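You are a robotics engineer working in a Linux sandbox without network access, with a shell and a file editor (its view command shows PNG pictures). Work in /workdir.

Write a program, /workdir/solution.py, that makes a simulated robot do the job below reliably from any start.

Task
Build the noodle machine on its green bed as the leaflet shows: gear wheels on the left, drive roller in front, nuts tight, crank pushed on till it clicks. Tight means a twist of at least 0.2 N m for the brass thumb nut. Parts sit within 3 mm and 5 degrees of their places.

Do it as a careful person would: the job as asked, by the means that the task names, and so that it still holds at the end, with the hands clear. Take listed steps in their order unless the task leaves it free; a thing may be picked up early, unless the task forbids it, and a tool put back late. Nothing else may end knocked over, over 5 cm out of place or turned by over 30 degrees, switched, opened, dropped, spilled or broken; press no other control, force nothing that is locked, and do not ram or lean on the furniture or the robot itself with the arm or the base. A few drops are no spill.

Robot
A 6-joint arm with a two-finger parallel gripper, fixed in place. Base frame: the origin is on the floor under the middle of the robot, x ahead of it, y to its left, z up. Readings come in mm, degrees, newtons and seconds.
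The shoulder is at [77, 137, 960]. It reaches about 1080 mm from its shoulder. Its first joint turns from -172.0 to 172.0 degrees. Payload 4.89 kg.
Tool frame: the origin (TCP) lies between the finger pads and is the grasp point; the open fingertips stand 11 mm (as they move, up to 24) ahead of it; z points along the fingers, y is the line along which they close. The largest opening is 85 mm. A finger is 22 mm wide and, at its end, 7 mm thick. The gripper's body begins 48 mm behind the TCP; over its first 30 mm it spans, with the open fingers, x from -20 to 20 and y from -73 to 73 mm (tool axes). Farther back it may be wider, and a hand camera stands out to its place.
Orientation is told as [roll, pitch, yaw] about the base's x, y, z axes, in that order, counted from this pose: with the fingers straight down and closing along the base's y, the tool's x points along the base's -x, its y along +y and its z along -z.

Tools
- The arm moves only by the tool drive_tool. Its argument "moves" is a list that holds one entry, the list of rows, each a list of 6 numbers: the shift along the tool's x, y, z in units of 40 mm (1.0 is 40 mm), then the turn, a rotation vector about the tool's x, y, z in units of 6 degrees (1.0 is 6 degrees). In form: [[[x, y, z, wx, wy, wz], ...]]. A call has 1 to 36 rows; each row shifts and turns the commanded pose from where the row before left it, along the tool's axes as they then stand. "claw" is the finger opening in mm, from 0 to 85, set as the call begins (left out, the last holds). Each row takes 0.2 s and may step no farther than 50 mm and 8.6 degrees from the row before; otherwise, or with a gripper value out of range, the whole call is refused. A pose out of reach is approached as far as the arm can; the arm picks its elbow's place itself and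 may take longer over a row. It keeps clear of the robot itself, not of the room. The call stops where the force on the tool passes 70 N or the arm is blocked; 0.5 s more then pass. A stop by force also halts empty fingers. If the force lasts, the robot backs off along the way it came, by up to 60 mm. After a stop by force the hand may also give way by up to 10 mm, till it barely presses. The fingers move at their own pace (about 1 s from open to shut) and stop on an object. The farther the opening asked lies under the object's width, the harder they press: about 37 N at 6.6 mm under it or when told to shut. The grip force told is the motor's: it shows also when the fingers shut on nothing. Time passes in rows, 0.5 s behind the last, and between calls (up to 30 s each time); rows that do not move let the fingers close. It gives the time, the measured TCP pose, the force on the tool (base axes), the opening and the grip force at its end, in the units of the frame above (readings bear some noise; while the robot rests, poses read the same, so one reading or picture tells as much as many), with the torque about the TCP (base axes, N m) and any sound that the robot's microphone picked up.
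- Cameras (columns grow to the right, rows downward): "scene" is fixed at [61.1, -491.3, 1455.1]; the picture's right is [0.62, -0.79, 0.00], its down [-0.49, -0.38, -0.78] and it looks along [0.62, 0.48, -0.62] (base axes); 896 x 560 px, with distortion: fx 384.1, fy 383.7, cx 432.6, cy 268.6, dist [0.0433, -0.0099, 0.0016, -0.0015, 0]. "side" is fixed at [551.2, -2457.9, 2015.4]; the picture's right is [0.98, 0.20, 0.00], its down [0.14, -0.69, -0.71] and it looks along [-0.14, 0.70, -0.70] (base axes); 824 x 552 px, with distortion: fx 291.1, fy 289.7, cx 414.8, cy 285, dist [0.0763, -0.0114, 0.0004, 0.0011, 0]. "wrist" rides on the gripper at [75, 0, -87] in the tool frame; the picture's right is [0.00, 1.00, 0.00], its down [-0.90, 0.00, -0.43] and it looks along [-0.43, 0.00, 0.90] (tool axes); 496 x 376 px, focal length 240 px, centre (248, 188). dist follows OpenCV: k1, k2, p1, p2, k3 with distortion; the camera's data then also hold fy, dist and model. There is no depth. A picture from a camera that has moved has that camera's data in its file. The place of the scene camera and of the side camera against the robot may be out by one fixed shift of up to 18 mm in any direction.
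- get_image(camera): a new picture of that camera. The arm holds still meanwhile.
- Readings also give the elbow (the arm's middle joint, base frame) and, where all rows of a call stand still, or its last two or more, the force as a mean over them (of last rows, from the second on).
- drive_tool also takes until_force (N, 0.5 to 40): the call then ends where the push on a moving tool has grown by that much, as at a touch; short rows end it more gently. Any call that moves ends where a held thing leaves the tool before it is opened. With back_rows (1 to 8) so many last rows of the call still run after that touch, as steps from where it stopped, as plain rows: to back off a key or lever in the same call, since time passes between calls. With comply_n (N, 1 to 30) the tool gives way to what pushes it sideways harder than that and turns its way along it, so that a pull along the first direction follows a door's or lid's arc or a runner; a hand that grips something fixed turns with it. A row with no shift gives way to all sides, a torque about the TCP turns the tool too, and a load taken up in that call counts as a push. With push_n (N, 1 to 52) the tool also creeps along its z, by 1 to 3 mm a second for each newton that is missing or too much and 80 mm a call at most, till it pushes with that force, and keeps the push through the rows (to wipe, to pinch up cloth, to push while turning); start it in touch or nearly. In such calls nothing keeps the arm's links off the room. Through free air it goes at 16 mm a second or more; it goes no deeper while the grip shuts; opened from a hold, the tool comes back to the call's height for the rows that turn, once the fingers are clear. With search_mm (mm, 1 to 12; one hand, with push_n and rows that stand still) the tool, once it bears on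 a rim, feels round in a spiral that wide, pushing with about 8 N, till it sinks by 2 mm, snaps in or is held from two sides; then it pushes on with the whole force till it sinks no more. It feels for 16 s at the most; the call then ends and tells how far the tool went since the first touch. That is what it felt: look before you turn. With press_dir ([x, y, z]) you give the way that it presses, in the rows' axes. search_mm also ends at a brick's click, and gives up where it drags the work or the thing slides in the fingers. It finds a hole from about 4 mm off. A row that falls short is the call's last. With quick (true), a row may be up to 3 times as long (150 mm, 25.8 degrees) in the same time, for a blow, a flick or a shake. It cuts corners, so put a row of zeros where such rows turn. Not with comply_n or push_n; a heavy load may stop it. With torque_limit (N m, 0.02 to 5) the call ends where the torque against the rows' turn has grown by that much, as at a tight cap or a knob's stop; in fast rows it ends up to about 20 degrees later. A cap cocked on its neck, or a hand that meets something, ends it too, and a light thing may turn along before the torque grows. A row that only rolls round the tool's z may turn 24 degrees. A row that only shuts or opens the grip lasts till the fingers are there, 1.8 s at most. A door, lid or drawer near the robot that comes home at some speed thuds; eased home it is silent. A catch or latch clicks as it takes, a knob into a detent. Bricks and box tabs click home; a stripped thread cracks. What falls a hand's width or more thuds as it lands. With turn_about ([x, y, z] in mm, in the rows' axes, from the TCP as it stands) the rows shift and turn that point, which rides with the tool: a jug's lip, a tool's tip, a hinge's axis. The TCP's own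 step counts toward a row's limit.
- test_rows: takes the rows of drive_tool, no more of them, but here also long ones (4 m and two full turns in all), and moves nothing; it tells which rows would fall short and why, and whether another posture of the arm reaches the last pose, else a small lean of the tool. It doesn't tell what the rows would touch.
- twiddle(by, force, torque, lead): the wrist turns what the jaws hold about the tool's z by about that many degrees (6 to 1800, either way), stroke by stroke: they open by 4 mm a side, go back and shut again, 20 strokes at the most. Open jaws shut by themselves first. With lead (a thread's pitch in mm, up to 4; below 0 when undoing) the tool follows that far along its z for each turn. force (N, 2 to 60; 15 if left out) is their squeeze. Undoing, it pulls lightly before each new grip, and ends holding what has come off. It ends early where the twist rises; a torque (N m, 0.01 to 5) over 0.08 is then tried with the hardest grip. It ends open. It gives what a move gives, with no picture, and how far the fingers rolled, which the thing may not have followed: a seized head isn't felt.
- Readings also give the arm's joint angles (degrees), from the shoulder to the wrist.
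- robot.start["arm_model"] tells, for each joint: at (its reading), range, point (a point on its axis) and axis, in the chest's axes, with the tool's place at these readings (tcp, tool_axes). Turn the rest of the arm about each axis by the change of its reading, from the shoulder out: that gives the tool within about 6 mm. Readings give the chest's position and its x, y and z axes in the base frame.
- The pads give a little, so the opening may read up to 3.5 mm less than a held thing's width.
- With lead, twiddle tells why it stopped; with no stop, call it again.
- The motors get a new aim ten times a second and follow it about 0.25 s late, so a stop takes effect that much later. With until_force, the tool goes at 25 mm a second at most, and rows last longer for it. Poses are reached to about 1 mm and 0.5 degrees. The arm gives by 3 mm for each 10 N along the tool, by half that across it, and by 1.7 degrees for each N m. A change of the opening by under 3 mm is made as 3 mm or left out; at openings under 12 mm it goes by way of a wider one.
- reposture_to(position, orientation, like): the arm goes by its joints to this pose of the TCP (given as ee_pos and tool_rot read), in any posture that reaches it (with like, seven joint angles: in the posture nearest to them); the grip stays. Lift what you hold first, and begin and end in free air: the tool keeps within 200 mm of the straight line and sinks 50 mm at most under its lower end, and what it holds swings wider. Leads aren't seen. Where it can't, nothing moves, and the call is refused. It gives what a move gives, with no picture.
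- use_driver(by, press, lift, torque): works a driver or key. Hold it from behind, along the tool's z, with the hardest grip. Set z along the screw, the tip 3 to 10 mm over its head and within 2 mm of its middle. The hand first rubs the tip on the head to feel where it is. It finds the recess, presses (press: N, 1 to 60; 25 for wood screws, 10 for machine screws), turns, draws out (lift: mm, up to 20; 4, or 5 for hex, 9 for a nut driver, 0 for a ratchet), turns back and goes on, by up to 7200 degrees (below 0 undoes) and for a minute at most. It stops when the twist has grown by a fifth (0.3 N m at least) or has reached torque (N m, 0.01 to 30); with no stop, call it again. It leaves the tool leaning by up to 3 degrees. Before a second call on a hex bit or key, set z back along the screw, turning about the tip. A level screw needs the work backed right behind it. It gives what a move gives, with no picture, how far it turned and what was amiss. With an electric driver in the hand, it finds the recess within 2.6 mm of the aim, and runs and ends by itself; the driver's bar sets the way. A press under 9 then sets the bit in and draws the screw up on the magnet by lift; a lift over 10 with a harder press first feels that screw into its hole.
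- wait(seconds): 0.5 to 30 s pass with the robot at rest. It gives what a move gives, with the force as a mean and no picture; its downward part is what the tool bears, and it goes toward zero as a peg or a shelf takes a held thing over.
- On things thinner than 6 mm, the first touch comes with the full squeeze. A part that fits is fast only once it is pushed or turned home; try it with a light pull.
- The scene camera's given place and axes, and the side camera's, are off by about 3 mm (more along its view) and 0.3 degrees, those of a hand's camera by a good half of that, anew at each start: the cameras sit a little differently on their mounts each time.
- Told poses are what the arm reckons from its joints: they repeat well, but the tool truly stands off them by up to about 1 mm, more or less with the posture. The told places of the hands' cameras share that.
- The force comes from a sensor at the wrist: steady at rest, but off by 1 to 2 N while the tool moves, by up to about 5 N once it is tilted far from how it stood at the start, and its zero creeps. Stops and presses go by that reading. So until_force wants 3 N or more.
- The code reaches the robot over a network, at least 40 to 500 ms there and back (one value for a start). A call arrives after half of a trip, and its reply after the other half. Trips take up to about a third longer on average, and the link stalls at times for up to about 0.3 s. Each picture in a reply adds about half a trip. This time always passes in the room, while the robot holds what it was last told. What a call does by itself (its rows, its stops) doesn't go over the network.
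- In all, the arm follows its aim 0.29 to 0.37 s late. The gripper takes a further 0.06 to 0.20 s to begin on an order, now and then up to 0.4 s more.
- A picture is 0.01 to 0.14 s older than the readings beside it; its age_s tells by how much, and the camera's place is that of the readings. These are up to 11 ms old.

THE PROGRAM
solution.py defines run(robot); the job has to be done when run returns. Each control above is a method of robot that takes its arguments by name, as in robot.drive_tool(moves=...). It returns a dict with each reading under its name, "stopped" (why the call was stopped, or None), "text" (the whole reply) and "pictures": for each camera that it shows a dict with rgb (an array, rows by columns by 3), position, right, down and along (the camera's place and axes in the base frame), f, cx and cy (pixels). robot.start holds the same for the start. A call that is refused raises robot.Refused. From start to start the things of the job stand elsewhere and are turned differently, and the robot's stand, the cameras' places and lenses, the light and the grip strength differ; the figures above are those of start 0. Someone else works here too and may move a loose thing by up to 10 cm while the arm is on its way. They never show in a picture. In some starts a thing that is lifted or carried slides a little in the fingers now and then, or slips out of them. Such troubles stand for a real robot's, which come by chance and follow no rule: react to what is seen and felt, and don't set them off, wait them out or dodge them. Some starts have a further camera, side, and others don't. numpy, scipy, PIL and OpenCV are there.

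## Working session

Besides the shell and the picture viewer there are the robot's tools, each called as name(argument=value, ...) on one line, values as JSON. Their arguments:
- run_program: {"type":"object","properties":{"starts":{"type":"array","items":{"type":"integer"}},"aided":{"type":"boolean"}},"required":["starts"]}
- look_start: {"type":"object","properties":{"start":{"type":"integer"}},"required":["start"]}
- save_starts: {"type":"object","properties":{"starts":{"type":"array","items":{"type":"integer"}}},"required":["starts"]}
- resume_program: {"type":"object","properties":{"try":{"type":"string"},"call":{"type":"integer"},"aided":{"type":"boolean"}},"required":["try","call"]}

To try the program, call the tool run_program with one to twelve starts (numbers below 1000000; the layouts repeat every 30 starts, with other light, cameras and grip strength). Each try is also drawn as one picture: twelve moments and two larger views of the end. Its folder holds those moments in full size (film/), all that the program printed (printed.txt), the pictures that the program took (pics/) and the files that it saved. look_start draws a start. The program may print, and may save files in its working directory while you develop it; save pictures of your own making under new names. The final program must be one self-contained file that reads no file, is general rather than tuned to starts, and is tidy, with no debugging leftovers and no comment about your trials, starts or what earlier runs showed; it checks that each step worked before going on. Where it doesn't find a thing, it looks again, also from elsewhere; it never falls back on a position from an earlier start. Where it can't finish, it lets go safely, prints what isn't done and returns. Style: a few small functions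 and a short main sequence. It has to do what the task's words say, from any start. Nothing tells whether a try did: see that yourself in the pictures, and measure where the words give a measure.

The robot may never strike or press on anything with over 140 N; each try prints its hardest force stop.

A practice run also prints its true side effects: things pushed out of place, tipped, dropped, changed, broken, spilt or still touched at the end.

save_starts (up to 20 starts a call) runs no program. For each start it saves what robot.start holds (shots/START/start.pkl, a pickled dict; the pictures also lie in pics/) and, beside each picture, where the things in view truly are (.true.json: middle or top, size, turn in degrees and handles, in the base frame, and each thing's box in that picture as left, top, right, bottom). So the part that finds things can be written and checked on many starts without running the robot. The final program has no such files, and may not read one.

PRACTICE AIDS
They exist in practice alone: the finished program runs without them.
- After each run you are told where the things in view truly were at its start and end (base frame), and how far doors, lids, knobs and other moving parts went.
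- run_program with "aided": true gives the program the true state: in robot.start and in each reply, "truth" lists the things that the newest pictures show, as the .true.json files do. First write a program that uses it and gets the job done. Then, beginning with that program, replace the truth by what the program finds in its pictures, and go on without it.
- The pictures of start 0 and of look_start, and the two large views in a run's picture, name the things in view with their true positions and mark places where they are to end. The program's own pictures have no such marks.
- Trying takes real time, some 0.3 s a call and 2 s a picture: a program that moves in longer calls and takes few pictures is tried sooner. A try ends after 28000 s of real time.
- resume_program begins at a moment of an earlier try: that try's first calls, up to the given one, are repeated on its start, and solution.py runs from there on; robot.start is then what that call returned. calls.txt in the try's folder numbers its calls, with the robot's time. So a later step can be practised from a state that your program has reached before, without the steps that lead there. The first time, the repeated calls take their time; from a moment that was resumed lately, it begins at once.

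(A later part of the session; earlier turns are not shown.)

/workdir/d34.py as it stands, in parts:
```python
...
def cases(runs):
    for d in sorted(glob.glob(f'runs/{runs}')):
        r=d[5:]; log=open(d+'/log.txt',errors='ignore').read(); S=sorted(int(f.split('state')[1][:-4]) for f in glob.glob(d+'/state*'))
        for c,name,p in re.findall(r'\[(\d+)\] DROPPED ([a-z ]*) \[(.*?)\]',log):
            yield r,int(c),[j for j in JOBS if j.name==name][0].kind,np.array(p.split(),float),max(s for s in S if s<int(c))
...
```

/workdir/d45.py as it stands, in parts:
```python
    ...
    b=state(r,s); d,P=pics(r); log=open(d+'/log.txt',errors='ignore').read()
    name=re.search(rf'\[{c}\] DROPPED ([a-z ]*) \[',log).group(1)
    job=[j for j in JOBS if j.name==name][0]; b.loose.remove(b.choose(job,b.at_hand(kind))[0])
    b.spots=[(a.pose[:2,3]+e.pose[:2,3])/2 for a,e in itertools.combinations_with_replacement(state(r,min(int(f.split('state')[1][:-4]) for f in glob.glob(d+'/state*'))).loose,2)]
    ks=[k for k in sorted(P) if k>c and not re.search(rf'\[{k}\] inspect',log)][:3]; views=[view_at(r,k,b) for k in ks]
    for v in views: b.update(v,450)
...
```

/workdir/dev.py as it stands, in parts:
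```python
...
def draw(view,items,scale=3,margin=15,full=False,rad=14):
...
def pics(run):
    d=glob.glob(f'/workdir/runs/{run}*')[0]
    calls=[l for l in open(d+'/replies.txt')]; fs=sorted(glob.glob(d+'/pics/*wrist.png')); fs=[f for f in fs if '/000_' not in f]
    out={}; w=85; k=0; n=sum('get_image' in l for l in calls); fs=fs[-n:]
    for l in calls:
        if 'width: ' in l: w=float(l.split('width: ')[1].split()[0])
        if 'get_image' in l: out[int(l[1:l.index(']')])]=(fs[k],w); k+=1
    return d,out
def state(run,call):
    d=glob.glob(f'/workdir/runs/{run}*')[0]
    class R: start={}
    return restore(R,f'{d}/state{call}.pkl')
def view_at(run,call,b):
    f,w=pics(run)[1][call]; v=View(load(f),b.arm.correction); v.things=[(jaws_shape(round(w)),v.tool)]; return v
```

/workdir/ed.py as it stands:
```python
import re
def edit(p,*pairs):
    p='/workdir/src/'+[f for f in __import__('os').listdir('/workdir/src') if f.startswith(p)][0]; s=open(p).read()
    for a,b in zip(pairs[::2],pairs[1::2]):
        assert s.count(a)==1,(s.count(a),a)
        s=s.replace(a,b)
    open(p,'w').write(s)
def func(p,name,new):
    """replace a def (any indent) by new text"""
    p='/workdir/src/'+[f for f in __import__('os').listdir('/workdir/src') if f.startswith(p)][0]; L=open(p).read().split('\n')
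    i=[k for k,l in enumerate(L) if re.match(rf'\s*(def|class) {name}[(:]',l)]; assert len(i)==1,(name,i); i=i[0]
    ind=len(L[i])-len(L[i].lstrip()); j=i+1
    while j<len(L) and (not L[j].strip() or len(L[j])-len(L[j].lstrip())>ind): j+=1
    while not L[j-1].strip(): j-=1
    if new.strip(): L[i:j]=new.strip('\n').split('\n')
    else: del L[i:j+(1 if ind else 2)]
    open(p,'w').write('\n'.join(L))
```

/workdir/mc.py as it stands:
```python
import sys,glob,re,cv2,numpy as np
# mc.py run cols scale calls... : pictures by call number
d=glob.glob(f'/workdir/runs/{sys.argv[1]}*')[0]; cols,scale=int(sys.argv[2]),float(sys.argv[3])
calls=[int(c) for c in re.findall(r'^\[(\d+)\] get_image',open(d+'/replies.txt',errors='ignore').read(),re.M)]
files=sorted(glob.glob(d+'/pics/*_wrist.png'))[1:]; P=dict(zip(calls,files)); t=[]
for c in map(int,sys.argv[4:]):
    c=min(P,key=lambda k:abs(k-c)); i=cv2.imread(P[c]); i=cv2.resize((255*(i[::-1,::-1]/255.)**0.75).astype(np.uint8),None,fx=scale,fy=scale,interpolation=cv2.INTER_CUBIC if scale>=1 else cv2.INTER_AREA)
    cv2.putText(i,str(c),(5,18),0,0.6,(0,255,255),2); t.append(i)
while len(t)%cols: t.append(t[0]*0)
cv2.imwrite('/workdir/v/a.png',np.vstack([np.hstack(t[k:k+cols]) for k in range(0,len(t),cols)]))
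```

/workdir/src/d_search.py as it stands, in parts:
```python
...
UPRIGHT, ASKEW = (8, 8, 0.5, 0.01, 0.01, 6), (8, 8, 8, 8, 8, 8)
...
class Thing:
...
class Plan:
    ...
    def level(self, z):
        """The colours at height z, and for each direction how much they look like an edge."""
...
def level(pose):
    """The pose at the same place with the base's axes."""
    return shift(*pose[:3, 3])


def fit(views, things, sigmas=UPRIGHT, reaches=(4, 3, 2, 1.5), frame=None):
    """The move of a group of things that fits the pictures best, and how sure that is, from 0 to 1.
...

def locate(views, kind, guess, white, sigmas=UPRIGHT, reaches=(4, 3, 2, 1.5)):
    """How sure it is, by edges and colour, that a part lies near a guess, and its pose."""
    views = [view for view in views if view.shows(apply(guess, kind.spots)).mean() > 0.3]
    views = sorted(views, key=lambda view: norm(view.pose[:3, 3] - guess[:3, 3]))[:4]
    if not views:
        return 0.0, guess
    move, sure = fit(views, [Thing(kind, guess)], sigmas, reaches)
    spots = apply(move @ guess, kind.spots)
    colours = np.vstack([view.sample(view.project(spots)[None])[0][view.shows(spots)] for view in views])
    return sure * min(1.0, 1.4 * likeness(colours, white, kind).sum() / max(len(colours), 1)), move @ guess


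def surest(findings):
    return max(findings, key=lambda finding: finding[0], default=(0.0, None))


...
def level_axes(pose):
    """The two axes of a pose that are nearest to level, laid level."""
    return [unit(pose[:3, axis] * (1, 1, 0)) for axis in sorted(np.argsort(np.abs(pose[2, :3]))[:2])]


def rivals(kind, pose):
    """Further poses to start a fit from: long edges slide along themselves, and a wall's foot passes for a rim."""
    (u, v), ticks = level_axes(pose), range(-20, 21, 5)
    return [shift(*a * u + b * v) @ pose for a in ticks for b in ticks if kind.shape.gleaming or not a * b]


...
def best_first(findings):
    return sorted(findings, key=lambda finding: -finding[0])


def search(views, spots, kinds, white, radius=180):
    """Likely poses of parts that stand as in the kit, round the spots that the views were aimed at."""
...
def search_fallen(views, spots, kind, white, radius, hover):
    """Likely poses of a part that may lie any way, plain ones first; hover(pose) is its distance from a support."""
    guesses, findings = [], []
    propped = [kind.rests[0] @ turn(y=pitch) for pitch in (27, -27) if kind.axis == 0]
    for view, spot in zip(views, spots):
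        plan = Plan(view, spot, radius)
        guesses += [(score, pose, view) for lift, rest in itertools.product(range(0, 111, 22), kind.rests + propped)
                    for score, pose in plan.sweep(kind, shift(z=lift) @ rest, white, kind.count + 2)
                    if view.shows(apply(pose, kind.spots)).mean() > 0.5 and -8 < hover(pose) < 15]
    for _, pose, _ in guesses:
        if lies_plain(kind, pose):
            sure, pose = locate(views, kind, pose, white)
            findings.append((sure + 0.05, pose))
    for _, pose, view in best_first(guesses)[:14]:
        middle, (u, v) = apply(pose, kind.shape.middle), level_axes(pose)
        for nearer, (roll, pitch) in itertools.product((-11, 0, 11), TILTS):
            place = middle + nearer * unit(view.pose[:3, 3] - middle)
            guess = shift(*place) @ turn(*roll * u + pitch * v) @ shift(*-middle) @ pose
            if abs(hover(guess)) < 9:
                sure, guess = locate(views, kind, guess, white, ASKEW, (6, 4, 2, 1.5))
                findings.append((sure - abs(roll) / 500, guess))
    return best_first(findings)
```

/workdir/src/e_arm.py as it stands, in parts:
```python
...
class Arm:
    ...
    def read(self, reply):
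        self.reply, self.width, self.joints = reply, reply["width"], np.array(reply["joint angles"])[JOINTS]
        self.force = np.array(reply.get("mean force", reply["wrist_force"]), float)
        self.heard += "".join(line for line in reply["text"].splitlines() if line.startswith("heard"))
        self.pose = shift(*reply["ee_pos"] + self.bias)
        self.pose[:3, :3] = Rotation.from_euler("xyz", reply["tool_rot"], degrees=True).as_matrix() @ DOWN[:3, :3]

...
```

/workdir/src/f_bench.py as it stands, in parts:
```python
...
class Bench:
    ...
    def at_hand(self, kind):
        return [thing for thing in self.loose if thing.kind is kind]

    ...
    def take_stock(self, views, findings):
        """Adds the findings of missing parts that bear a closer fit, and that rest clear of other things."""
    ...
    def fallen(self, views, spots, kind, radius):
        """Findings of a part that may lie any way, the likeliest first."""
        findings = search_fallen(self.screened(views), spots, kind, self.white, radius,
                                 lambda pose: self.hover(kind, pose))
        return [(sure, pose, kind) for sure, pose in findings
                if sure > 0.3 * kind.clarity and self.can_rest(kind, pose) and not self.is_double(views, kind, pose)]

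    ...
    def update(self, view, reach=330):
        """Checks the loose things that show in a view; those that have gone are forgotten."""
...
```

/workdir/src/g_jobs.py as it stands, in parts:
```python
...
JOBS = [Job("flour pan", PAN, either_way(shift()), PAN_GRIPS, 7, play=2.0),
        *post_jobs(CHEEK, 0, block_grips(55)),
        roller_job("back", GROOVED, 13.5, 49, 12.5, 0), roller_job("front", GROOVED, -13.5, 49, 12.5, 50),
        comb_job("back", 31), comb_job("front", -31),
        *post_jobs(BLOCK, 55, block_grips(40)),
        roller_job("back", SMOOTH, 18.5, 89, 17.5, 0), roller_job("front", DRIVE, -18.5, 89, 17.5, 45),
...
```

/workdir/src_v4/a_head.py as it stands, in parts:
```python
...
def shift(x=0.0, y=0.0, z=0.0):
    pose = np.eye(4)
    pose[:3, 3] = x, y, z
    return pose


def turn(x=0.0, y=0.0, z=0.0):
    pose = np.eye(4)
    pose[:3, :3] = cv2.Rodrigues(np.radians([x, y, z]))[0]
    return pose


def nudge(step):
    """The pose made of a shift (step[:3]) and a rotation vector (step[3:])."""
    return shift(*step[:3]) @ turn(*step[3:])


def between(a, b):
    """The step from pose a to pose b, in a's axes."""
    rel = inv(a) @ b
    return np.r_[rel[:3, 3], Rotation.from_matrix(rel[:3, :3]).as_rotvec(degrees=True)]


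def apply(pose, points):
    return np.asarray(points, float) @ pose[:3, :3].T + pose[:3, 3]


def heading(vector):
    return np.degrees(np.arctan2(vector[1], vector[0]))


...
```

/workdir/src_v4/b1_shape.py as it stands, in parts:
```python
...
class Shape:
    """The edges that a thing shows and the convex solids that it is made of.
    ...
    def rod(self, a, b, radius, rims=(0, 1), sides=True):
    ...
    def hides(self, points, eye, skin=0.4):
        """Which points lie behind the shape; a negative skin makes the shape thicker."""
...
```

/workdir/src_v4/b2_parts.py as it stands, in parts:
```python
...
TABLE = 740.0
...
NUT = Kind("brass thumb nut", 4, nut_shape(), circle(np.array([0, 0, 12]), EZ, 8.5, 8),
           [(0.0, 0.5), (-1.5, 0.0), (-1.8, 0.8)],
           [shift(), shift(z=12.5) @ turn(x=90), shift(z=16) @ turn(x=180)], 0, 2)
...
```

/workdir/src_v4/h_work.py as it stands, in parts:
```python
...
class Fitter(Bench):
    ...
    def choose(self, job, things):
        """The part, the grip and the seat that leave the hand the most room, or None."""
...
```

View /workdir/v/a.png

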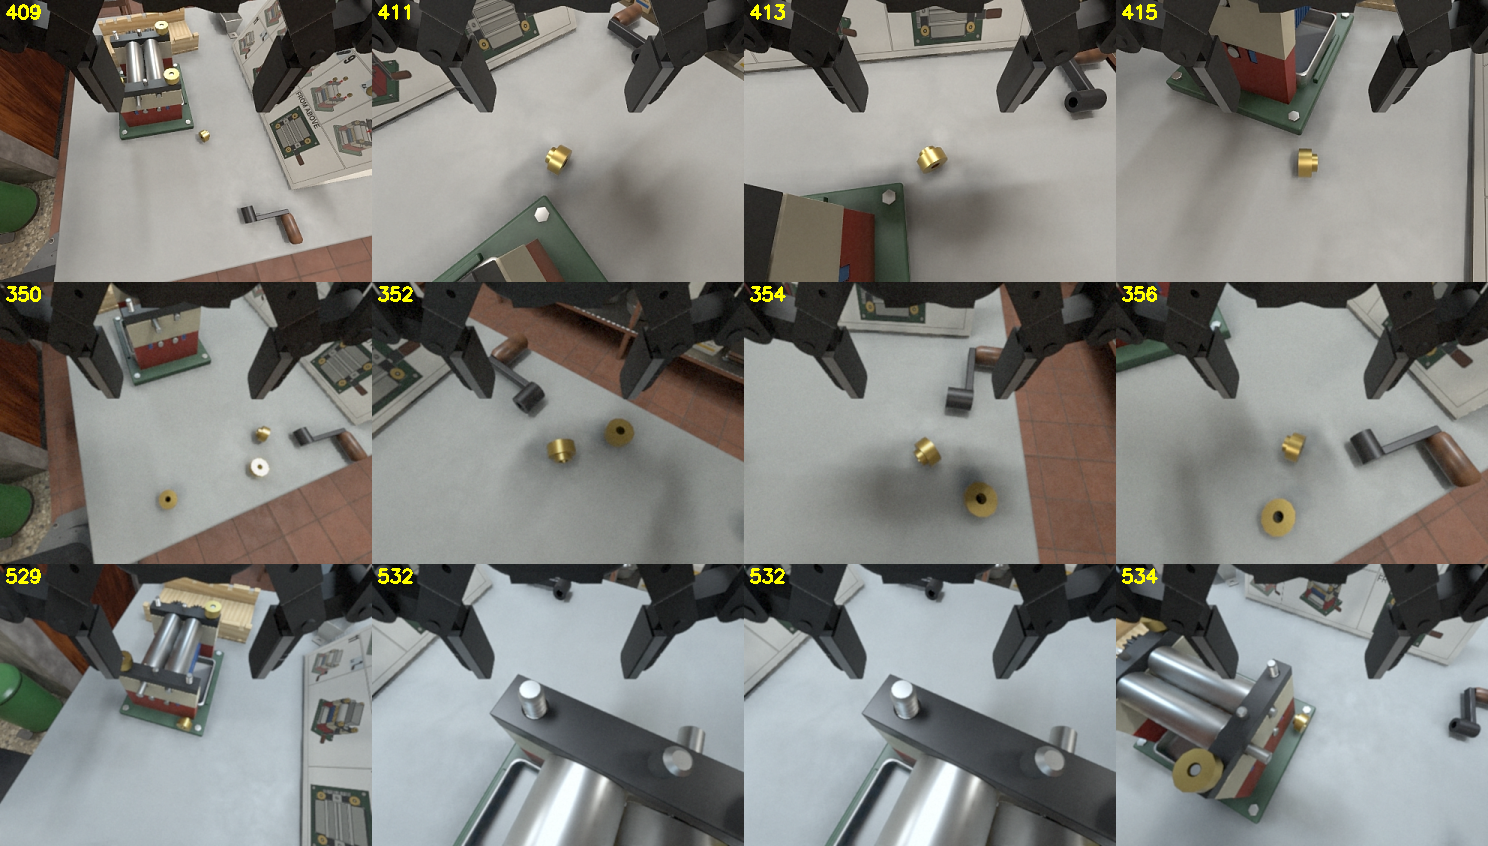

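```bash
cd /workdir && for r in 022 023 024 025 026 027 028 029 030 031; do n=0; s=0; t=0; for d in runs/${r}_*; do [ -f $d/replies.txt ] || continue; t=$((t+1)); k=$(grep -a 'left the tool' $d/replies.txt | grep -avc "'claw'"); n=$((n+k)); [ $k -gt 0 ] && s=$((s+1)); done; echo -n "$r:$s/$t($n) "; done; echo; cat src/c_view.py; cat > d46.py <<'E'
from d34 import *
T=[]
for r,s,ks,p in (('031_start99',None,(411,413,415),(675,-261)),('031_start90',None,(352,354,356),(535,-405))):
    d,P=pics(r); s=max(x for x in (int(f.split('state')[1][:-4]) for f in glob.glob(d+'/state*')) if x<ks[0]); b=state(r,s); views=[view_at(r,k,b) for k in ks]
    for v in views:
        F=best_first(locate([v],NUT,shift(p[0]+x,p[1]+y,TABLE)@turn(z=a)@NUT.rests[1]@shift(z=-8),b.white) for x in range(-12,13,6) for y in range(-12,13,6) for a in range(0,360,20))
        q=F[0][1]; print(r,round(F[0][0],2),apply(q,(0,0,10)).round(1),round(heading(q[:3,2])),'edges',round(fit([v],[Thing(NUT,q)],(.1,)*6,(1.5,))[1],2))
        T.append(cv2.resize(draw(v,[(NUT.shape,q)],scale=5,margin=14,rad=18),(300,300)))
cv2.imwrite('v/a.png',np.vstack([np.hstack(T[k:k+3]) for k in range(0,len(T),3)]))
E
python3 d46.py
```

```text
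022:0/1(0) 023:1/6(1) 024:0/12(0) 025:1/10(1) 026:1/4(1) 027:2/6(2) 028:1/10(1) 029:1/8(2) 030:1/8(1) 031:4/6(10) 

# ---------------------------------------------------------------- pictures

MOUNT = shift(75.3, 0, -87) @ turn(y=-25.47) @ turn(z=90)


class View:
    """A picture of the hand camera, with the tool's pose and the things that may hide others."""

    def __init__(self, picture, correction):
        self.told = np.eye(4)
        self.told[:3, :3] = Rotation.from_matrix(
            np.transpose([picture[key] for key in ("right", "down", "along")])).as_matrix()
        self.told[:3, 3] = picture["position"]
        self.pose, self.tool = self.told @ correction, self.told @ inv(MOUNT)
        self.focal, self.centre = picture["f"], np.array([picture["cx"], picture["cy"]]) - 0.5
        self.rgb = cv2.GaussianBlur(picture["rgb"].astype(np.float32), (0, 0), 0.6)
        self.things = []

    def project(self, points):
        local = (points - self.pose[:3, 3]) @ self.pose[:3, :3]
        return local[..., :2] / np.maximum(local[..., 2:], 1.0) * self.focal + self.centre

    def inside(self, pixels, border=3):
        return np.all((pixels > border) & (pixels < np.array(self.rgb.shape[1::-1]) - 1 - border), axis=-1)

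    def sample(self, pixels):
        return cv2.remap(self.rgb, pixels.astype(np.float32), None, cv2.INTER_CUBIC,
                         borderMode=cv2.BORDER_REPLICATE)

    def shows(self, points, own=None):
        """Which points are in the picture and behind none of the known things, but for their own."""
        shown = self.inside(self.project(points))
        for shape, pose in self.things:
            if shown.any() and not (own and shape is own[0] and norm(pose[:3, 3] - own[1][:3, 3]) < 12):
                back = inv(pose)
                shown[shown] = ~shape.hides(apply(back, points[shown]), apply(back, self.pose[:3, 3]), -0.8)
        return shown

    def outline(self, shape, pose):
        """The visible edge points of a shape (own frame), their pixels and their normals."""
        eye = apply(inv(pose), self.pose[:3, 3])
        points, tangents = shape.edges(eye)
        keep = ~shape.hides(points, eye)
        keep[keep] = self.shows(apply(pose, points[keep]), (shape, pose))
        points, tangents = points[keep], tangents[keep]
        pixels = self.project(apply(pose, points))
        along = unit(self.project(apply(pose, points + 0.1 * tangents)) - pixels)
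        return points, pixels, along[:, ::-1] * (-1, 1)

    def find_edges(self, pixels, normals, reach, rising=False):
        """How far along each normal the most likely edge lies, and how clear it is (0 to 1)."""
        if not len(pixels):
            return np.zeros(0), np.zeros(0)
        steps = np.arange(-reach - 1, reach + 1.1, 0.5)
        lines = pixels[:, None] + steps[:, None] * normals[:, None]
        along = (normals[:, ::-1] * (-1, 1))[:, None]
        before, on, after = (self.sample(lines + side * along) for side in (-1.2, 0, 1.2))
        colours = (before + on + after) / 3
        crooked = ((after - before)[:, 2:-2] ** 2).mean(axis=-1) / 2.4 ** 2
        change = colours[:, 2:] - colours[:, :-2]
        slope = change.mean(axis=-1).clip(min=0) if rising else norm(change, axis=-1) / np.sqrt(3)
        left, peak, right = slope[:, :-2], slope[:, 1:-1], slope[:, 2:]
        offsets = steps[2:-2] + 0.25 * (right - left) / np.maximum(2 * peak - left - right, 1e-3)
        clear = np.where((peak >= left) & (peak > right), peak ** 2 / (peak ** 2 + 2 * crooked + 16), 0)
        merit = clear * peak ** 0.3 / (1 + (offsets / reach) ** 2)
        best = np.arange(len(pixels)), merit.argmax(axis=1)
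        return np.where(clear[best] > 0, offsets[best], 0), clear[best]


def settle(place, sigmas, reaches=(6, 4, 3, 2, 1.5, 1.5)):
    """Finds the parameters that lay edge models on the edges in pictures.

    place(parameters) yields (view, shape, pose) for every model in every picture, and sigmas
    says how far each parameter is expected from zero. Also returns the share of the visible
    edge points that found an edge, and their number.
    """
    sigmas = np.array(sigmas, float)
    values = np.zeros(len(sigmas))
    for reach in reaches:
        models = list(place(values))
        outlines = [view.outline(shape, pose) for view, shape, pose in models]
        offsets, clear = np.hstack([view.find_edges(pixels, normals, reach, shape.gleaming)
                                    for (view, shape, _), (_, pixels, normals) in zip(models, outlines)])

        def moved(trial):
            return np.concatenate([((view.project(apply(pose, points)) - pixels) * normals).sum(axis=1)
                                   for (view, _, pose), (points, pixels, normals) in zip(place(trial), outlines)])

        slopes = np.transpose([moved(values + step) * 100 for step in np.eye(len(values)) / 100])
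        change = np.zeros(len(values))
        for _ in range(6):
            weights = clear / (1 + ((offsets - slopes @ change) / (0.25 * reach)) ** 2) ** 2
            change = np.linalg.solve(slopes.T * weights @ slopes + np.diag(sigmas ** -2.0),
                                     slopes.T @ (weights * offsets) - values / sigmas ** 2)
        values = values + change
    found = clear * (np.abs(offsets - slopes @ change) < 0.8)
    return values, found.sum() / max(len(found), 1), len(found)

031_start99 0.38 [ 677.  -261.7  752.5] -9 edges 0.38
031_start99 0.34 [ 673.2 -257.1  752.5] -111 edges 0.32
031_start99 0.49 [ 674.1 -265.5  752.5] 152 edges 0.47
031_start90 0.35 [ 521.4 -399.5  752.5] 174 edges 0.35
031_start90 0.43 [ 531.3 -400.1  752.5] -92 edges 0.43
031_start90 0.45 [ 530.8 -400.7  752.5] -91 edges 0.45
```

View /workdir/v/a.png

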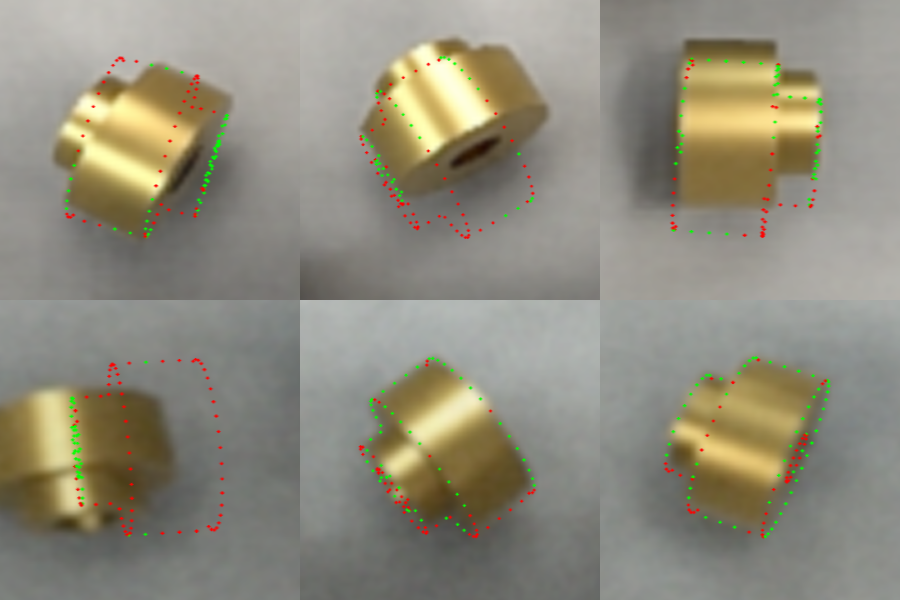

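```bash
cd /workdir && python3 - <<'E'
import glob,re,os
for d in sorted(glob.glob('runs/0[12][0-9]_*')+glob.glob('runs/030*')):
    if not os.path.exists(d+'/replies.txt'): continue
    log=open(d+'/log.txt',errors='ignore').read()
    for l in open(d+'/replies.txt',errors='ignore'):
        if 'left the tool' in l and "'claw'" not in l:
            c=int(l[1:l.index(']')]); J=[n for k,n in re.findall(r'\[(\d+)\] ===== (.*)',log) if int(k)<c]
            print(d[5:],c,J[-1:] ,re.search(r'ee_pos: \[.*?\]',l).group(0),l.split(']]')[-1].strip()[:34])
E
for s in 97 100; do echo "# $s"; tac runs/031_start$s/log.txt | sed '/=====/q' | tac | grep -a 'DROPPED\|closer\|found\|turn over\|put down\|gripped' | cut -c1-120 | head -7; done
python3 mc.py 031_start97 4 0.75 161 163 165 167 && cp v/a.png v/b.png && python3 mc.py 031_start100 4 0.75 253 257 259 263  && python3 -c "
import cv2,numpy as np
cv2.imwrite('v/a.png',np.vstack([cv2.imread('v/'+x+'.png') for x in 'ba']))"
```

```text
012_start0 120 ['back noodle comb'] ee_pos: [686.8, -115.2, 950.1] | stopped in row 12: the held thin
014_start0 246 [] ee_pos: [521.9, -230.4, 930.4] | heard: thud | stopped in row 12:
023_start4 305 ['front right thumb nut'] ee_pos: [418.3, 153.8, 904.4] | stopped in row 5: the held thing
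025_start34 85 ['flour pan'] ee_pos: [480.6, 241.9, 927.0] | heard: thud | stopped in row 13:
026_start1 46 ['back noodle comb'] ee_pos: [360.5, 550.8, 866.0] | stopped in row 33: the held thin
027_start10 301 ['left top bar'] ee_pos: [388.3, -314.0, 832.8] | stopped in row 4: the held thing
027_start9 123 ['right side cheek'] ee_pos: [803.6, -220.0, 866.7] | stopped in row 17: the held thin
028_start69 131 ['front noodle comb'] ee_pos: [716.6, -24.1, 931.6] | stopped in row 8: the held thing
029_start80 125 ['right side cheek'] ee_pos: [618.0, -229.8, 864.2] | stopped in row 4: the held thing
029_start80 619 ['front left thumb nut'] ee_pos: [347.3, -281.4, 780.6] | stopped in row 5: the held thing
030_start93 185 ['right bearing block'] ee_pos: [637.6, -59.9, 932.8] | heard: thud, thud | stopped in r
# 97
[150] gripped 6.0 [-0.08 -1.26  0.05] [-0.19 -0.42 -0.28  0.2   0.   -0.03]
[155] DROPPED front noodle comb [674.32  92.31 908.67] 0.0 
[161] closer noodle comb 0.77 [658.86 150.34 769.65] [ 0.3   0.91 -0.29]
[167] found noodle comb 0.76 [659.54 146.42 768.15] 1.19 [ 0.3   0.9  -0.31]
[167] turn over noodle comb [659.54 146.42 768.15] [ 0.3   0.9  -0.31] 29
[174] gripped 6.0 [-2.02 -1.83  1.56] [-2.63  0.39 -1.13 -0.05 -0.07  0.11]
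[182] closer noodle comb 0.78 [663.31 151.92 764.48] [0.2  0.26 0.95]
# 100
[242] gripped 34.4 [ 1.94 -0.48  0.96] [ 0.02  0.35 -0.59 -0.1   0.1  -0.06]
[247] DROPPED back short smooth roller [ 596.78 -171.17  909.4 ] 0.0 on bed
[258] closer short smooth roller 0.41 [ 758.48 -283.28  863.35] [-0.58  0.    0.82]
[264] found short smooth roller 0.29 [ 767.56 -320.85  780.51] -134.15 [-0.  0.  1.]
[264] found short smooth roller 0.28 [ 752.73 -332.79  780.  ] 46.7 [-0. -0.  1.]
[264] found short smooth roller 0.3 [ 767.6  -320.86  779.99] -134.19 [-0.  0.  1.]
[264] found short smooth roller 0.28 [ 753.36 -332.08  780.52] 46.63 [-0. -0.  1.]
```

View /workdir/v/a.png

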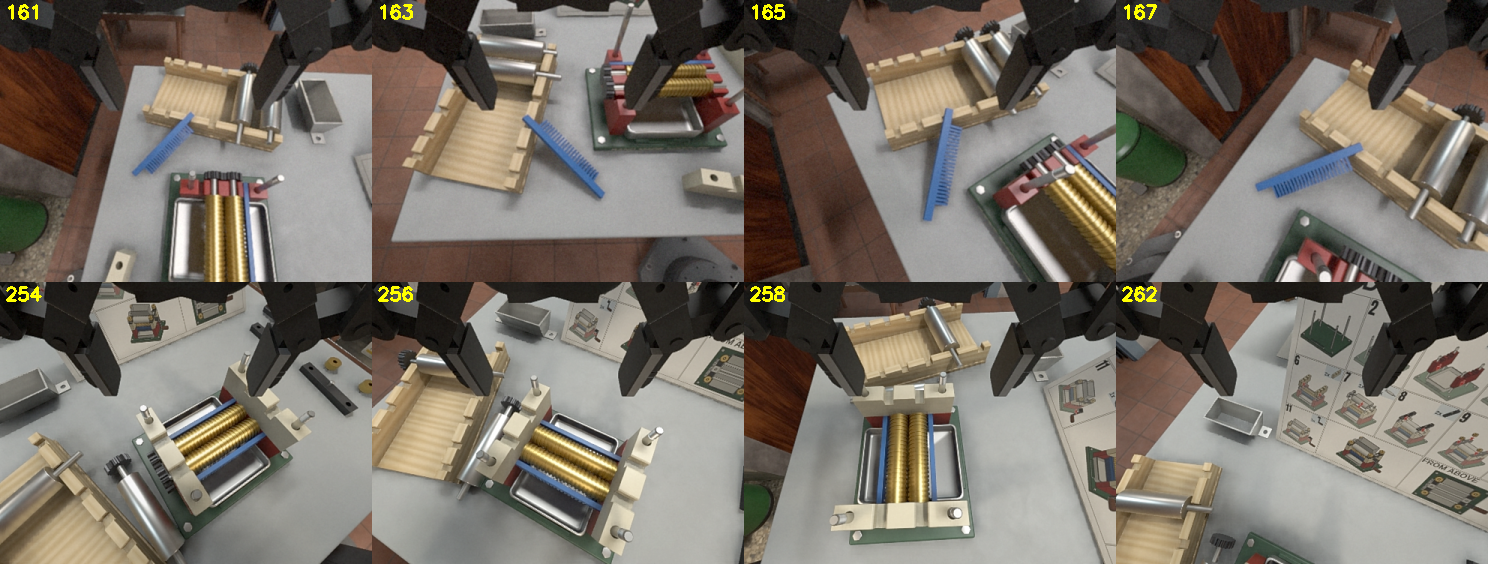

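```bash
cd /workdir && cat > d47.py <<'E'
from d34 import *
T=[]
def tinted(v,white,gain=60):
    t=copy.copy(v); L=np.log((v.rgb.clip(min=0)+4)/white); y=((L[...,1]-L[...,2]-0.1)/0.3).clip(0,1)*gain
    t.rgb=np.dstack([y,y,y]).astype(np.float32); return t
CASES=(('031_start99',(411,413,415),(675,-261)),('031_start90',(352,354,356),(531,-400)),('030_start91',(306,308,310),(552,-16)))
if __name__=='__main__':
 for r,ks,p in CASES:
    d,P=pics(r); s=max(x for x in (int(f.split('state')[1][:-4]) for f in glob.glob(d+'/state*')) if x<ks[0]); b=state(r,s); views=[view_at(r,k,b) for k in ks]
    for v in views:
        tv=tinted(v,b.white); F=[]
        for x,y,a in itertools.product(range(-16,17,8),range(-16,17,8),range(0,360,20)):
            g=shift(p[0]+x,p[1]+y,TABLE)@turn(z=a)@NUT.rests[1]@shift(z=-8); m,su=fit([tv],[Thing(NUT,g)],(8,8,.5,.01,.01,15),(6,4,3,2,1.5)); F.append((su,m@g))
        su,q=surest(F); print(r,round(su,2),apply(q,(0,0,10)).round(1),round(heading(q[:3,2])),'edges',round(fit([v],[Thing(NUT,q)],(.1,)*6,(1.5,))[1],2))
        T.append(cv2.resize(draw(v,[(NUT.shape,q)],scale=5,margin=14,rad=22),(230,230)))
    T.append(cv2.resize(draw(tv,[(NUT.shape,q)],scale=5,margin=14,rad=22),(230,230)))
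 cv2.imwrite('v/a.png',np.vstack([np.hstack(T[k:k+4]) for k in range(0,len(T),4)]))
E
python3 d47.py
```

```text
031_start99 0.4 [ 675.8 -260.9  752.5] 158 edges 0.41
031_start99 0.27 [ 673.8 -260.2  752.5] 154 edges 0.25
031_start99 0.41 [ 674.4 -261.7  752.5] 160 edges 0.24
031_start90 0.31 [ 534.2 -402.2  752.5] 177 edges 0.32
031_start90 0.39 [ 530.8 -400.1  752.5] -96 edges 0.33
031_start90 0.38 [ 530.4 -401.   752.5] -91 edges 0.36
030_start91 0.34 [547.2 -21.7 752.5] 16 edges 0.32
030_start91 0.43 [549.2 -19.3 752.5] -77 edges 0.24
030_start91 0.34 [549.4 -19.9 752.5] -72 edges 0.33
```

View /workdir/v/a.png

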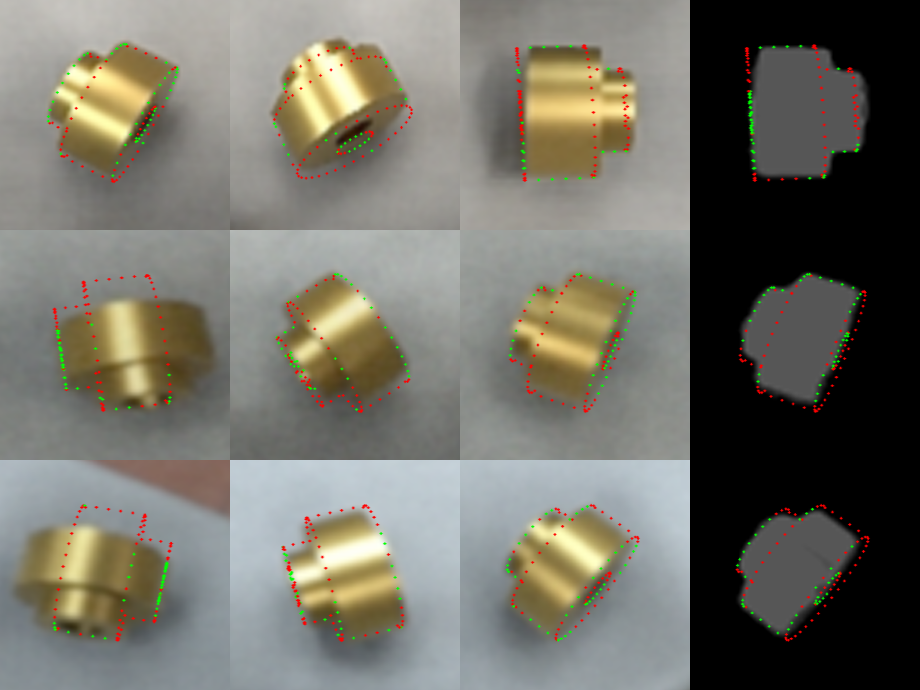

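```bash
cd /workdir && cat > /tmp/e.py <<'E'
from ed import *
edit('c_','''

def settle(place,''','''

class Silhouette(View):
    """A view that shows only what is yellow, so that a brass part has a clean contour and no gleams."""

    def __init__(self, view, white):
        vars(self).update(vars(view))
        logs = np.log((view.rgb.clip(min=0) + 4) / white)
        yellow = ((logs[..., :2].min(axis=-1) - logs[..., 2] - 0.1) / 0.4).clip(0, 1)
        self.rgb = np.dstack([100 * yellow] * 3).astype(np.float32)

    def outline(self, shape, pose):
        """Evenly spaced points of the outer contour, with normals that point inward."""
        points, pixels, normals = super().outline(shape, pose)
        camera = inv(pose) @ self.pose
        eye, aside = camera[:3, 3], normals @ camera[:3, :2].T
        ahead, behind = (shape.hides(2 * (points + side * aside) - eye, eye, 0) for side in (1, -1))
        keep = np.flatnonzero(ahead != behind)
        keep = keep[np.unique((pixels[keep] * norm(eye) / self.focal / 2).round(), axis=0, return_index=True)[1]]
        return points[keep], pixels[keep], normals[keep] * np.where(ahead[keep], 1, -1)[:, None]

    def find_edges(self, pixels, normals, reach, rising=True):
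        return super().find_edges(pixels, normals, reach, True)


@functools.lru_cache(maxsize=8)
def silhouette(view, white):
    return Silhouette(view, np.array(white))


def settle(place,''')
edit('d_','''def locate(views,''','''def is_lying_nut(kind, pose):
    return kind is NUT and abs(pose[2, 2]) < 0.7


def locate(views,''','''    move, sure = fit(views, [Thing(kind, guess)], sigmas, reaches)
    spots =''','''    pictures = [silhouette(view, tuple(white)) for view in views] if is_lying_nut(kind, guess) else views
    move, sure = fit(pictures, [Thing(kind, guess)], sigmas, reaches)
    spots =''','''    (u, v), ticks = level_axes(pose), range(-20, 21, 5)
''','''    if is_lying_nut(kind, pose):
        middle = apply(pose, (0, 0, 10))
        return [shift(*middle) @ turn(z=yaw) @ shift(*-middle) @ pose for yaw in range(15, 360, 15)]
    (u, v), ticks = level_axes(pose), range(-20, 21, 5)
''')
E
PYTHONPATH=. python3 /tmp/e.py; cat > d48.py <<'E'
from d34 import *
T=[]; which=sys.argv[1]
for r,c,kind,p,s in [x for pat in ('029_*','030_*','031_*') for x in cases(pat) if x[2] is NUT][int(which)::2]:
    try:
        b=state(r,s); d,P=pics(r); log=open(d+'/log.txt',errors='ignore').read()
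        name=re.search(rf'\[{c}\] DROPPED ([a-z ]*) \[',log).group(1)
        job=[j for j in JOBS if j.name==name][0]; b.loose.remove(b.choose(job,b.at_hand(kind))[0])
        ks=[k for k in sorted(P) if k>c and not re.search(rf'\[{k}\] inspect',log)][:6]; views=[view_at(r,k,b) for k in ks[:3]]
        t0=time.time(); F=b.fallen(views,[p]*3,kind,200); o=[]
    except Exception as e: print(r,c,'ERR',repr(e)[:50]); continue
    for sure,pose,_ in F:
        if all(norm(pose[:3,3]-q[:3,3])>30 for _,q in o): o.append((sure,pose))
    S=lambda s,q:f'{s:.2f}@{apply(q,(0,0,10)).round().astype(int).tolist()}/{q[2,2]:.1f}'.replace(' ','')
    print(r,c,round(time.time()-t0),*[S(*x) for x in o[:3]],end=' | ')
    if not r.startswith('029') and len(ks)==6 and o:
        close=[view_at(r,k,b) for k in ks[3:]]; m=apply(o[0][1],(0,0,8)); n=len(b.loose); G=b.fallen(close,[m]*3,kind,40)[:5]; b.spots=[]; b.take_stock(close,G)
        print([S(*g[:2]) for g in G[:2]],end=' ')
        for t in b.loose[n:]:
            print('TAKEN',S(locate(close,NUT,t.pose,b.white)[0],t.pose),[round(float(locate([v],NUT,t.pose,b.white)[0]),2) for v in close],end='')
            cv2.imwrite(f'v/n_{r}.png',np.hstack([cv2.resize(draw(v,[(NUT.shape,t.pose)],scale=5,margin=14,rad=22),(160,160)) for v in close]))
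    print(flush=True)
E
rm -f v/n_*; (OMP_NUM_THREADS=1 python3 d48.py 0 > v/new0.txt 2>&1 &) ; OMP_NUM_THREADS=1 timeout 500 python3 d48.py 1 > v/new1.txt 2>&1; while pgrep -f d48.py >/dev/null; do sleep 2; done; cat v/new0.txt v/new1.txt | tail -20
```

```text
029_start74 524 10 0.54@[420,-347,753]/0.9 0.37@[292,26,746]/-1.0 | 
029_start79 527 10 0.83@[463,1,746]/-1.0 | 
030_start91 298 9 0.38@[546,-14,750]/1.0 | [] 
031_start90 344 10 0.48@[530,-402,752]/-0.0 | ['0.32@[531,-402,752]/-0.0', '0.31@[532,-401,750]/1.0'] 
031_start98 558 12 0.47@[522,-113,746]/-1.0 0.35@[273,-40,750]/1.0 | ['0.53@[521,-114,751]/0.0', '0.53@[521,-114,751]/0.0'] TAKEN 0.50@[521,-114,751]/0.0 [0.57, 0.42, 0.35]
029_start74 602 13 0.94@[550,-279,750]/1.0 | 
029_start80 392 10 0.60@[449,-232,750]/1.0 | 
030_start97 280 10 0.47@[508,-350,752]/-0.0 | ['0.31@[504,-346,750]/1.0'] 
031_start91 519 16 0.36@[512,229,768]/-0.3 | ['0.33@[512,230,763]/-0.0', '0.32@[512,227,767]/-0.3'] 
031_start99 403 13 0.54@[675,-262,750]/1.0 0.30@[405,-88,750]/1.0 | ['0.39@[675,-261,750]/1.0', '0.30@[677,-262,750]/1.0'] 
```

```bash
cd /workdir && cat > d47.py <<'E'
from d34 import *
T=[]
CASES=(('031_start99',(411,413,415),(675,-261)),('031_start90',(352,354,356),(531,-400)),('030_start91',(306,308,310),(549,-19)),('031_start98',(566,568,570),(521,-114)))
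for r,ks,p in CASES:
    d,P=pics(r); s=max(x for x in (int(f.split('state')[1][:-4]) for f in glob.glob(d+'/state*')) if x<ks[0]); b=state(r,s); views=[view_at(r,k,b) for k in ks]
    F=[locate(views,NUT,shift(p[0],p[1],TABLE)@turn(z=a)@NUT.rests[1]@shift(z=-10),b.white) for a in range(0,360,15)]
    su,q=surest(F); print(r,np.round([f[0] for f in F],2)[::2],round(su,2),apply(q,(0,0,10)).round(1),round(heading(q[:3,2])))
    su,q2=locate(views,NUT,q,b.white,ASKEW); print('  askew',round(su,2),between(q,q2).round(1),[round(float(locate([v],NUT,q,b.white)[0]),2) for v in views])
    for v in views: T.append(cv2.resize(draw(v,[],scale=5,margin=14,rad=22,full=True)[0:1,0:1]*0,(1,1)) if 0 else cv2.resize(draw(Silhouette(v,b.white),[(NUT.shape,q)],scale=5,margin=14,rad=22),(170,170)))
    for v in views: T.append(cv2.resize(draw(v,[(NUT.shape,q)],scale=5,margin=14,rad=22),(170,170)))
cv2.imwrite('v/a.png',np.vstack([np.hstack(T[k:k+6]) for k in range(0,len(T),6)]))
E
python3 d47.py
```

```text
031_start99 [0.15 0.12 0.24 0.17 0.11 0.18 0.18 0.21 0.5  0.18 0.13 0.15] 0.5 [ 675.3 -262.   752.4] 154
  askew 0.47 [ 0.1 -0.8 -0.2  1.4  0.1  0. ] [0.34, 0.62, 0.53]
031_start90 [0.31 0.16 0.14 0.25 0.12 0.13 0.16 0.11 0.11 0.17 0.16 0.18] 0.31 [ 530.4 -400.3  752.5] -88
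  askew 0.47 [ 1.4 -2.8  0.4 -2.8 -3.8 -0. ] [0.41, 0.3, 0.34]
030_start91 [0.22 0.25 0.14 0.2  0.2  0.13 0.17 0.16 0.1  0.16 0.12 0.21] 0.3 [549.6 -19.2 752.5] -77
  askew 0.45 [ 0.2 -2.5  0.4 -1.6  1.4 -0. ] [0.32, 0.41, 0.25]
031_start98 [0.16 0.16 0.16 0.27 0.34 0.19 0.14 0.16 0.12 0.17 0.23 0.15] 0.36 [ 520.3 -114.8  752.4] 15
  askew 0.51 [-0.1 -1.6  0.6 -0.9  2.2 -0. ] [0.56, 0.35, 0.33]
```

View /workdir/v/a.png

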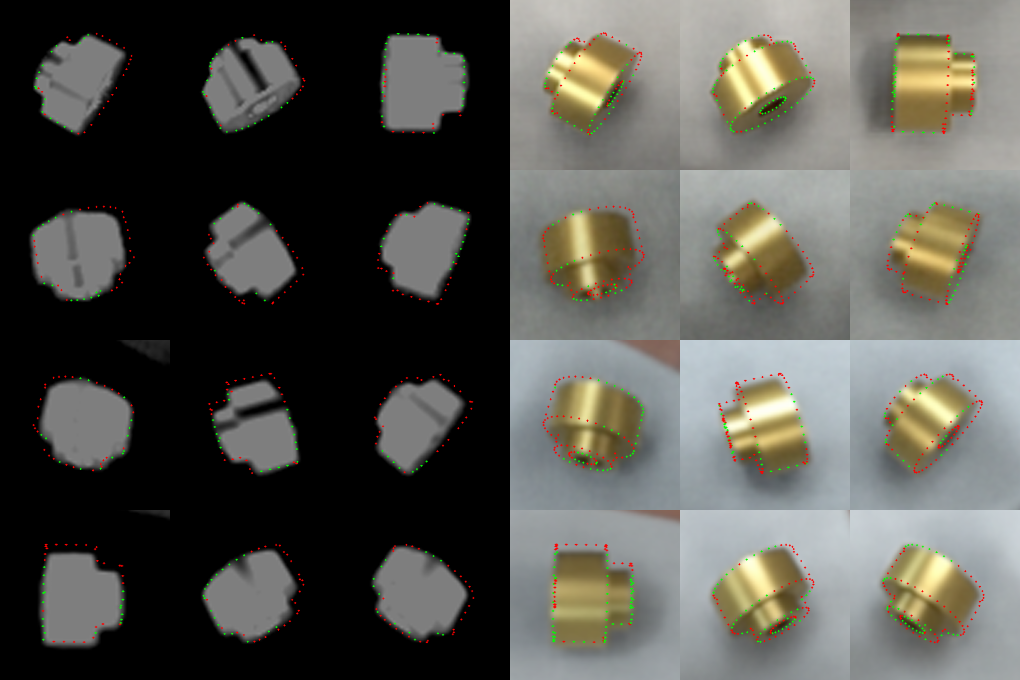

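```bash
cd /workdir && cat > d49.py <<'E'
from d34 import *
CASES=(('031_start99',(411,413,415),(675.3,-262,154)),('031_start90',(352,354,356),(530.4,-400.3,-88)),('030_start91',(306,308,310),(549.6,-19.2,-77)),('031_start98',(566,568,570),(520.3,-114.8,15)))
D=[]
for r,ks,p in CASES:
    d,P=pics(r); s=max(x for x in (int(f.split('state')[1][:-4]) for f in glob.glob(d+'/state*')) if x<ks[0]); b=state(r,s)
    D.append(([Silhouette(view_at(r,k,b),b.white) for k in ks],shift(p[0],p[1],TABLE)@turn(z=p[2]+90)@NUT.rests[1]@shift(z=-10)))
def mk(R,r,h,H):
    s=Shape(); s.rod((0,0,h),(0,0,H),R); s.rod((0,0,0),(0,0,h),r,rims=(0,)); k=copy.copy(NUT); k.shape=s; return k
def score(v):
    k=mk(*v); return np.mean([settle(lambda st:[(w,k.shape,level(q)@nudge(st)@inv(level(q))@q)],(8,8,.5,.01,.01,6),(4,3,2,1.5))[1] for V,q in D for w in V])
v=[12.75,8,5.4,16]; best=score(v); print(best)
for it in range(2):
    for i in range(4):
        for dlt in (-.75,-.5,-.25,.25,.5):
            w=list(v); w[i]+=dlt; s=score(w)
            if s>best: best,nv=s,w
        v=nv if 'nv' in dir() else v
    print(v,round(best,2))
k=mk(*v)
for V,q in D:
    m,su=fit(V,[Thing(k,q)],(8,8,3,.01,.01,6)); print(round(su,2),(m@q)[2,3]-TABLE,[round(float(fit([w],[Thing(k,q)])[1]),2) for w in V])
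E
python3 d49.py
```

```text
0.4071069039012681
[12.0, 7.5, 5.4, 15.25] 0.64
[12.0, 7.0, 5.4, 15.25] 0.68
0.55 12.024416161181307 [0.63, 0.63, 0.66]
0.62 11.635867964915974 [0.8, 0.65, 0.7]
0.7 11.579521464343316 [0.73, 0.67, 0.55]
0.7 11.028966209309374 [0.79, 0.65, 0.72]
```

```bash
cd /workdir && cat >> d49.py <<'E'
E
python3 - <<'E'
s=open('/workdir/d49.py').read().split("def mk(")[0].replace("Silhouette(view_at(r,k,b),b.white)","(view_at(r,k,b),b.white)")
s+='''
for lo,hi in ((0.02,0.12),(0.03,0.2),(0.03,0.3),(0.0,0.5),(0.03,0.15)):
    out=[];one=[]
    for V,q in D:
        W=[]
        for v,white in V:
            w=Silhouette(v,white); c=v.rgb/white; y=((c[...,:2].min(axis=-1)-c[...,2]-lo)/(hi-lo)).clip(0,1); w.rgb=np.dstack([100*y]*3).astype(np.float32); W.append(w)
        m,su=fit(W,[Thing(NUT,q)],(8,8,2,.01,.01,6)); out.append((round(float(su),2),round(float((m@q)[2,3]-TABLE),1),round(float(fit(W,[Thing(NUT,q)])[1]),2))); one+=[fit([w],[Thing(NUT,q)])[1] for w in W]
    print(lo,hi,out,round(np.mean(one),2),round(min(one),2))
'''
open('/workdir/d50.py','w').write(s)
E
python3 d50.py
```

```text
0.02 0.12 [(0.56, 11.8, 0.59), (0.6, 12.0, 0.62), (0.66, 12.3, 0.64), (0.58, 11.3, 0.55)] 0.61 0.45
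0.03 0.2 [(0.61, 12.1, 0.58), (0.44, 12.6, 0.4), (0.47, 12.5, 0.46), (0.51, 11.8, 0.48)] 0.49 0.39
0.03 0.3 [(0.71, 11.8, 0.64), (0.45, 11.4, 0.35), (0.42, 12.0, 0.41), (0.5, 11.6, 0.49)] 0.5 0.31
0.0 0.5 [(0.71, 11.6, 0.67), (0.5, 11.0, 0.31), (0.41, 11.3, 0.35), (0.51, 11.2, 0.46)] 0.49 0.33
0.03 0.15 [(0.62, 11.7, 0.57), (0.48, 12.3, 0.51), (0.59, 11.7, 0.56), (0.56, 11.5, 0.5)] 0.54 0.39
```

```bash
cd /workdir && cat > /tmp/e.py <<'E'
from ed import *
edit('c_','''        logs = np.log((view.rgb.clip(min=0) + 4) / white)
        yellow = ((logs[..., :2].min(axis=-1) - logs[..., 2] - 0.1) / 0.4).clip(0, 1)
        self.rgb = np.dstack([100 * yellow] * 3).astype(np.float32)
''','''        colours = view.rgb / white
        yellow = ((colours[..., :2].min(axis=-1) - colours[..., 2] - 0.02) / 0.11).clip(0, 1)
        self.rgb, self.tolerance = np.dstack([100 * yellow] * 3).astype(np.float32), 1.3
''','''        self.things = []

    def project''','''        self.things, self.tolerance = [], 0.8

    def project''','''(np.abs(offsets - slopes @ change) < 0.8)''','''(np.abs(offsets - slopes @ change) < models[0][0].tolerance)''')
edit('d_','''    if is_lying_nut(kind, pose):
        middle = apply(pose, (0, 0, 10))
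        return [shift(*middle) @ turn(z=yaw) @ shift(*-middle) @ pose for yaw in range(15, 360, 15)]
''','''    if is_lying_nut(kind, pose):
        return on_its_side(pose)
''','''def locate(views,''','''def on_its_side(pose):
    """The poses of a nut that lies on its side, turned any way, where another pose has it."""
    foot = *apply(pose, (0, 0, 10))[:2], apply(pose, NUT.shape.cloud)[:, 2].min()
    return [shift(*foot) @ turn(z=yaw) @ NUT.rests[1] @ shift(z=-10) for yaw in range(0, 360, 20)]


def locate(views,''','''                findings.append((sure - abs(roll) / 500, guess))
''','''                findings.append((sure - abs(roll) / 500, guess))
    for _, pose in best_first(findings)[:5] if kind is NUT else ():
        findings.append(surest(locate(views, kind, guess, white, (8, 8, 2, 0.01, 0.01, 10), (6, 4, 2, 2))
                               for guess in on_its_side(pose)))
''')
E
PYTHONPATH=. python3 /tmp/e.py; rm -f v/n_*; (OMP_NUM_THREADS=1 python3 d48.py 0 > v/new0.txt 2>&1 &) ; OMP_NUM_THREADS=1 timeout 500 python3 d48.py 1 > v/new1.txt 2>&1; while pgrep -f d48.py >/dev/null; do sleep 2; done; cat v/new0.txt v/new1.txt | tail -20
```

```text
029_start74 524 12 0.54@[420,-347,753]/0.9 0.37@[292,26,746]/-1.0 | 
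029_start79 527 12 0.83@[463,1,746]/-1.0 | 
030_start91 298 10 0.77@[548,-19,752]/-0.0 | ['0.77@[549,-19,752]/-0.0', '0.76@[549,-19,752]/-0.0'] TAKEN 0.75@[549,-19,752]/-0.0 [0.81, 0.76, 0.64]
031_start90 344 12 0.82@[532,-401,752]/-0.0 | ['0.75@[532,-400,752]/-0.0', '0.75@[532,-400,751]/-0.0'] TAKEN 0.76@[532,-400,752]/-0.0 [0.75, 0.66, 0.75]
031_start98 558 13 0.72@[521,-113,750]/-0.0 0.35@[273,-40,750]/1.0 | ['0.79@[520,-113,752]/-0.0', '0.78@[520,-113,752]/-0.0'] TAKEN 0.74@[520,-114,752]/-0.0 [0.64, 0.76, 0.83]
029_start74 602 14 0.94@[550,-279,750]/1.0 0.43@[528,-129,843]/0.0 0.36@[619,-417,774]/0.0 | 
029_start80 392 12 0.60@[449,-232,750]/1.0 | 
030_start97 280 12 0.82@[507,-351,752]/-0.0 | ['0.80@[506,-351,752]/0.0', '0.78@[506,-351,752]/-0.0'] TAKEN 0.77@[506,-351,752]/0.0 [0.72, 0.67, 0.66]
031_start91 519 18 0.51@[511,227,763]/0.0 | ['0.63@[511,226,765]/0.0', '0.60@[510,226,766]/0.0'] TAKEN 0.69@[511,226,767]/0.0 [0.0, 0.65, 0.64]
031_start99 403 14 0.86@[676,-262,752]/0.1 0.37@[711,-436,780]/-0.0 0.30@[405,-88,750]/1.0 | ['0.73@[676,-262,752]/0.0', '0.73@[676,-262,752]/0.0'] TAKEN 0.71@[676,-262,752]/0.0 [0.74, 0.67, 0.49]
```

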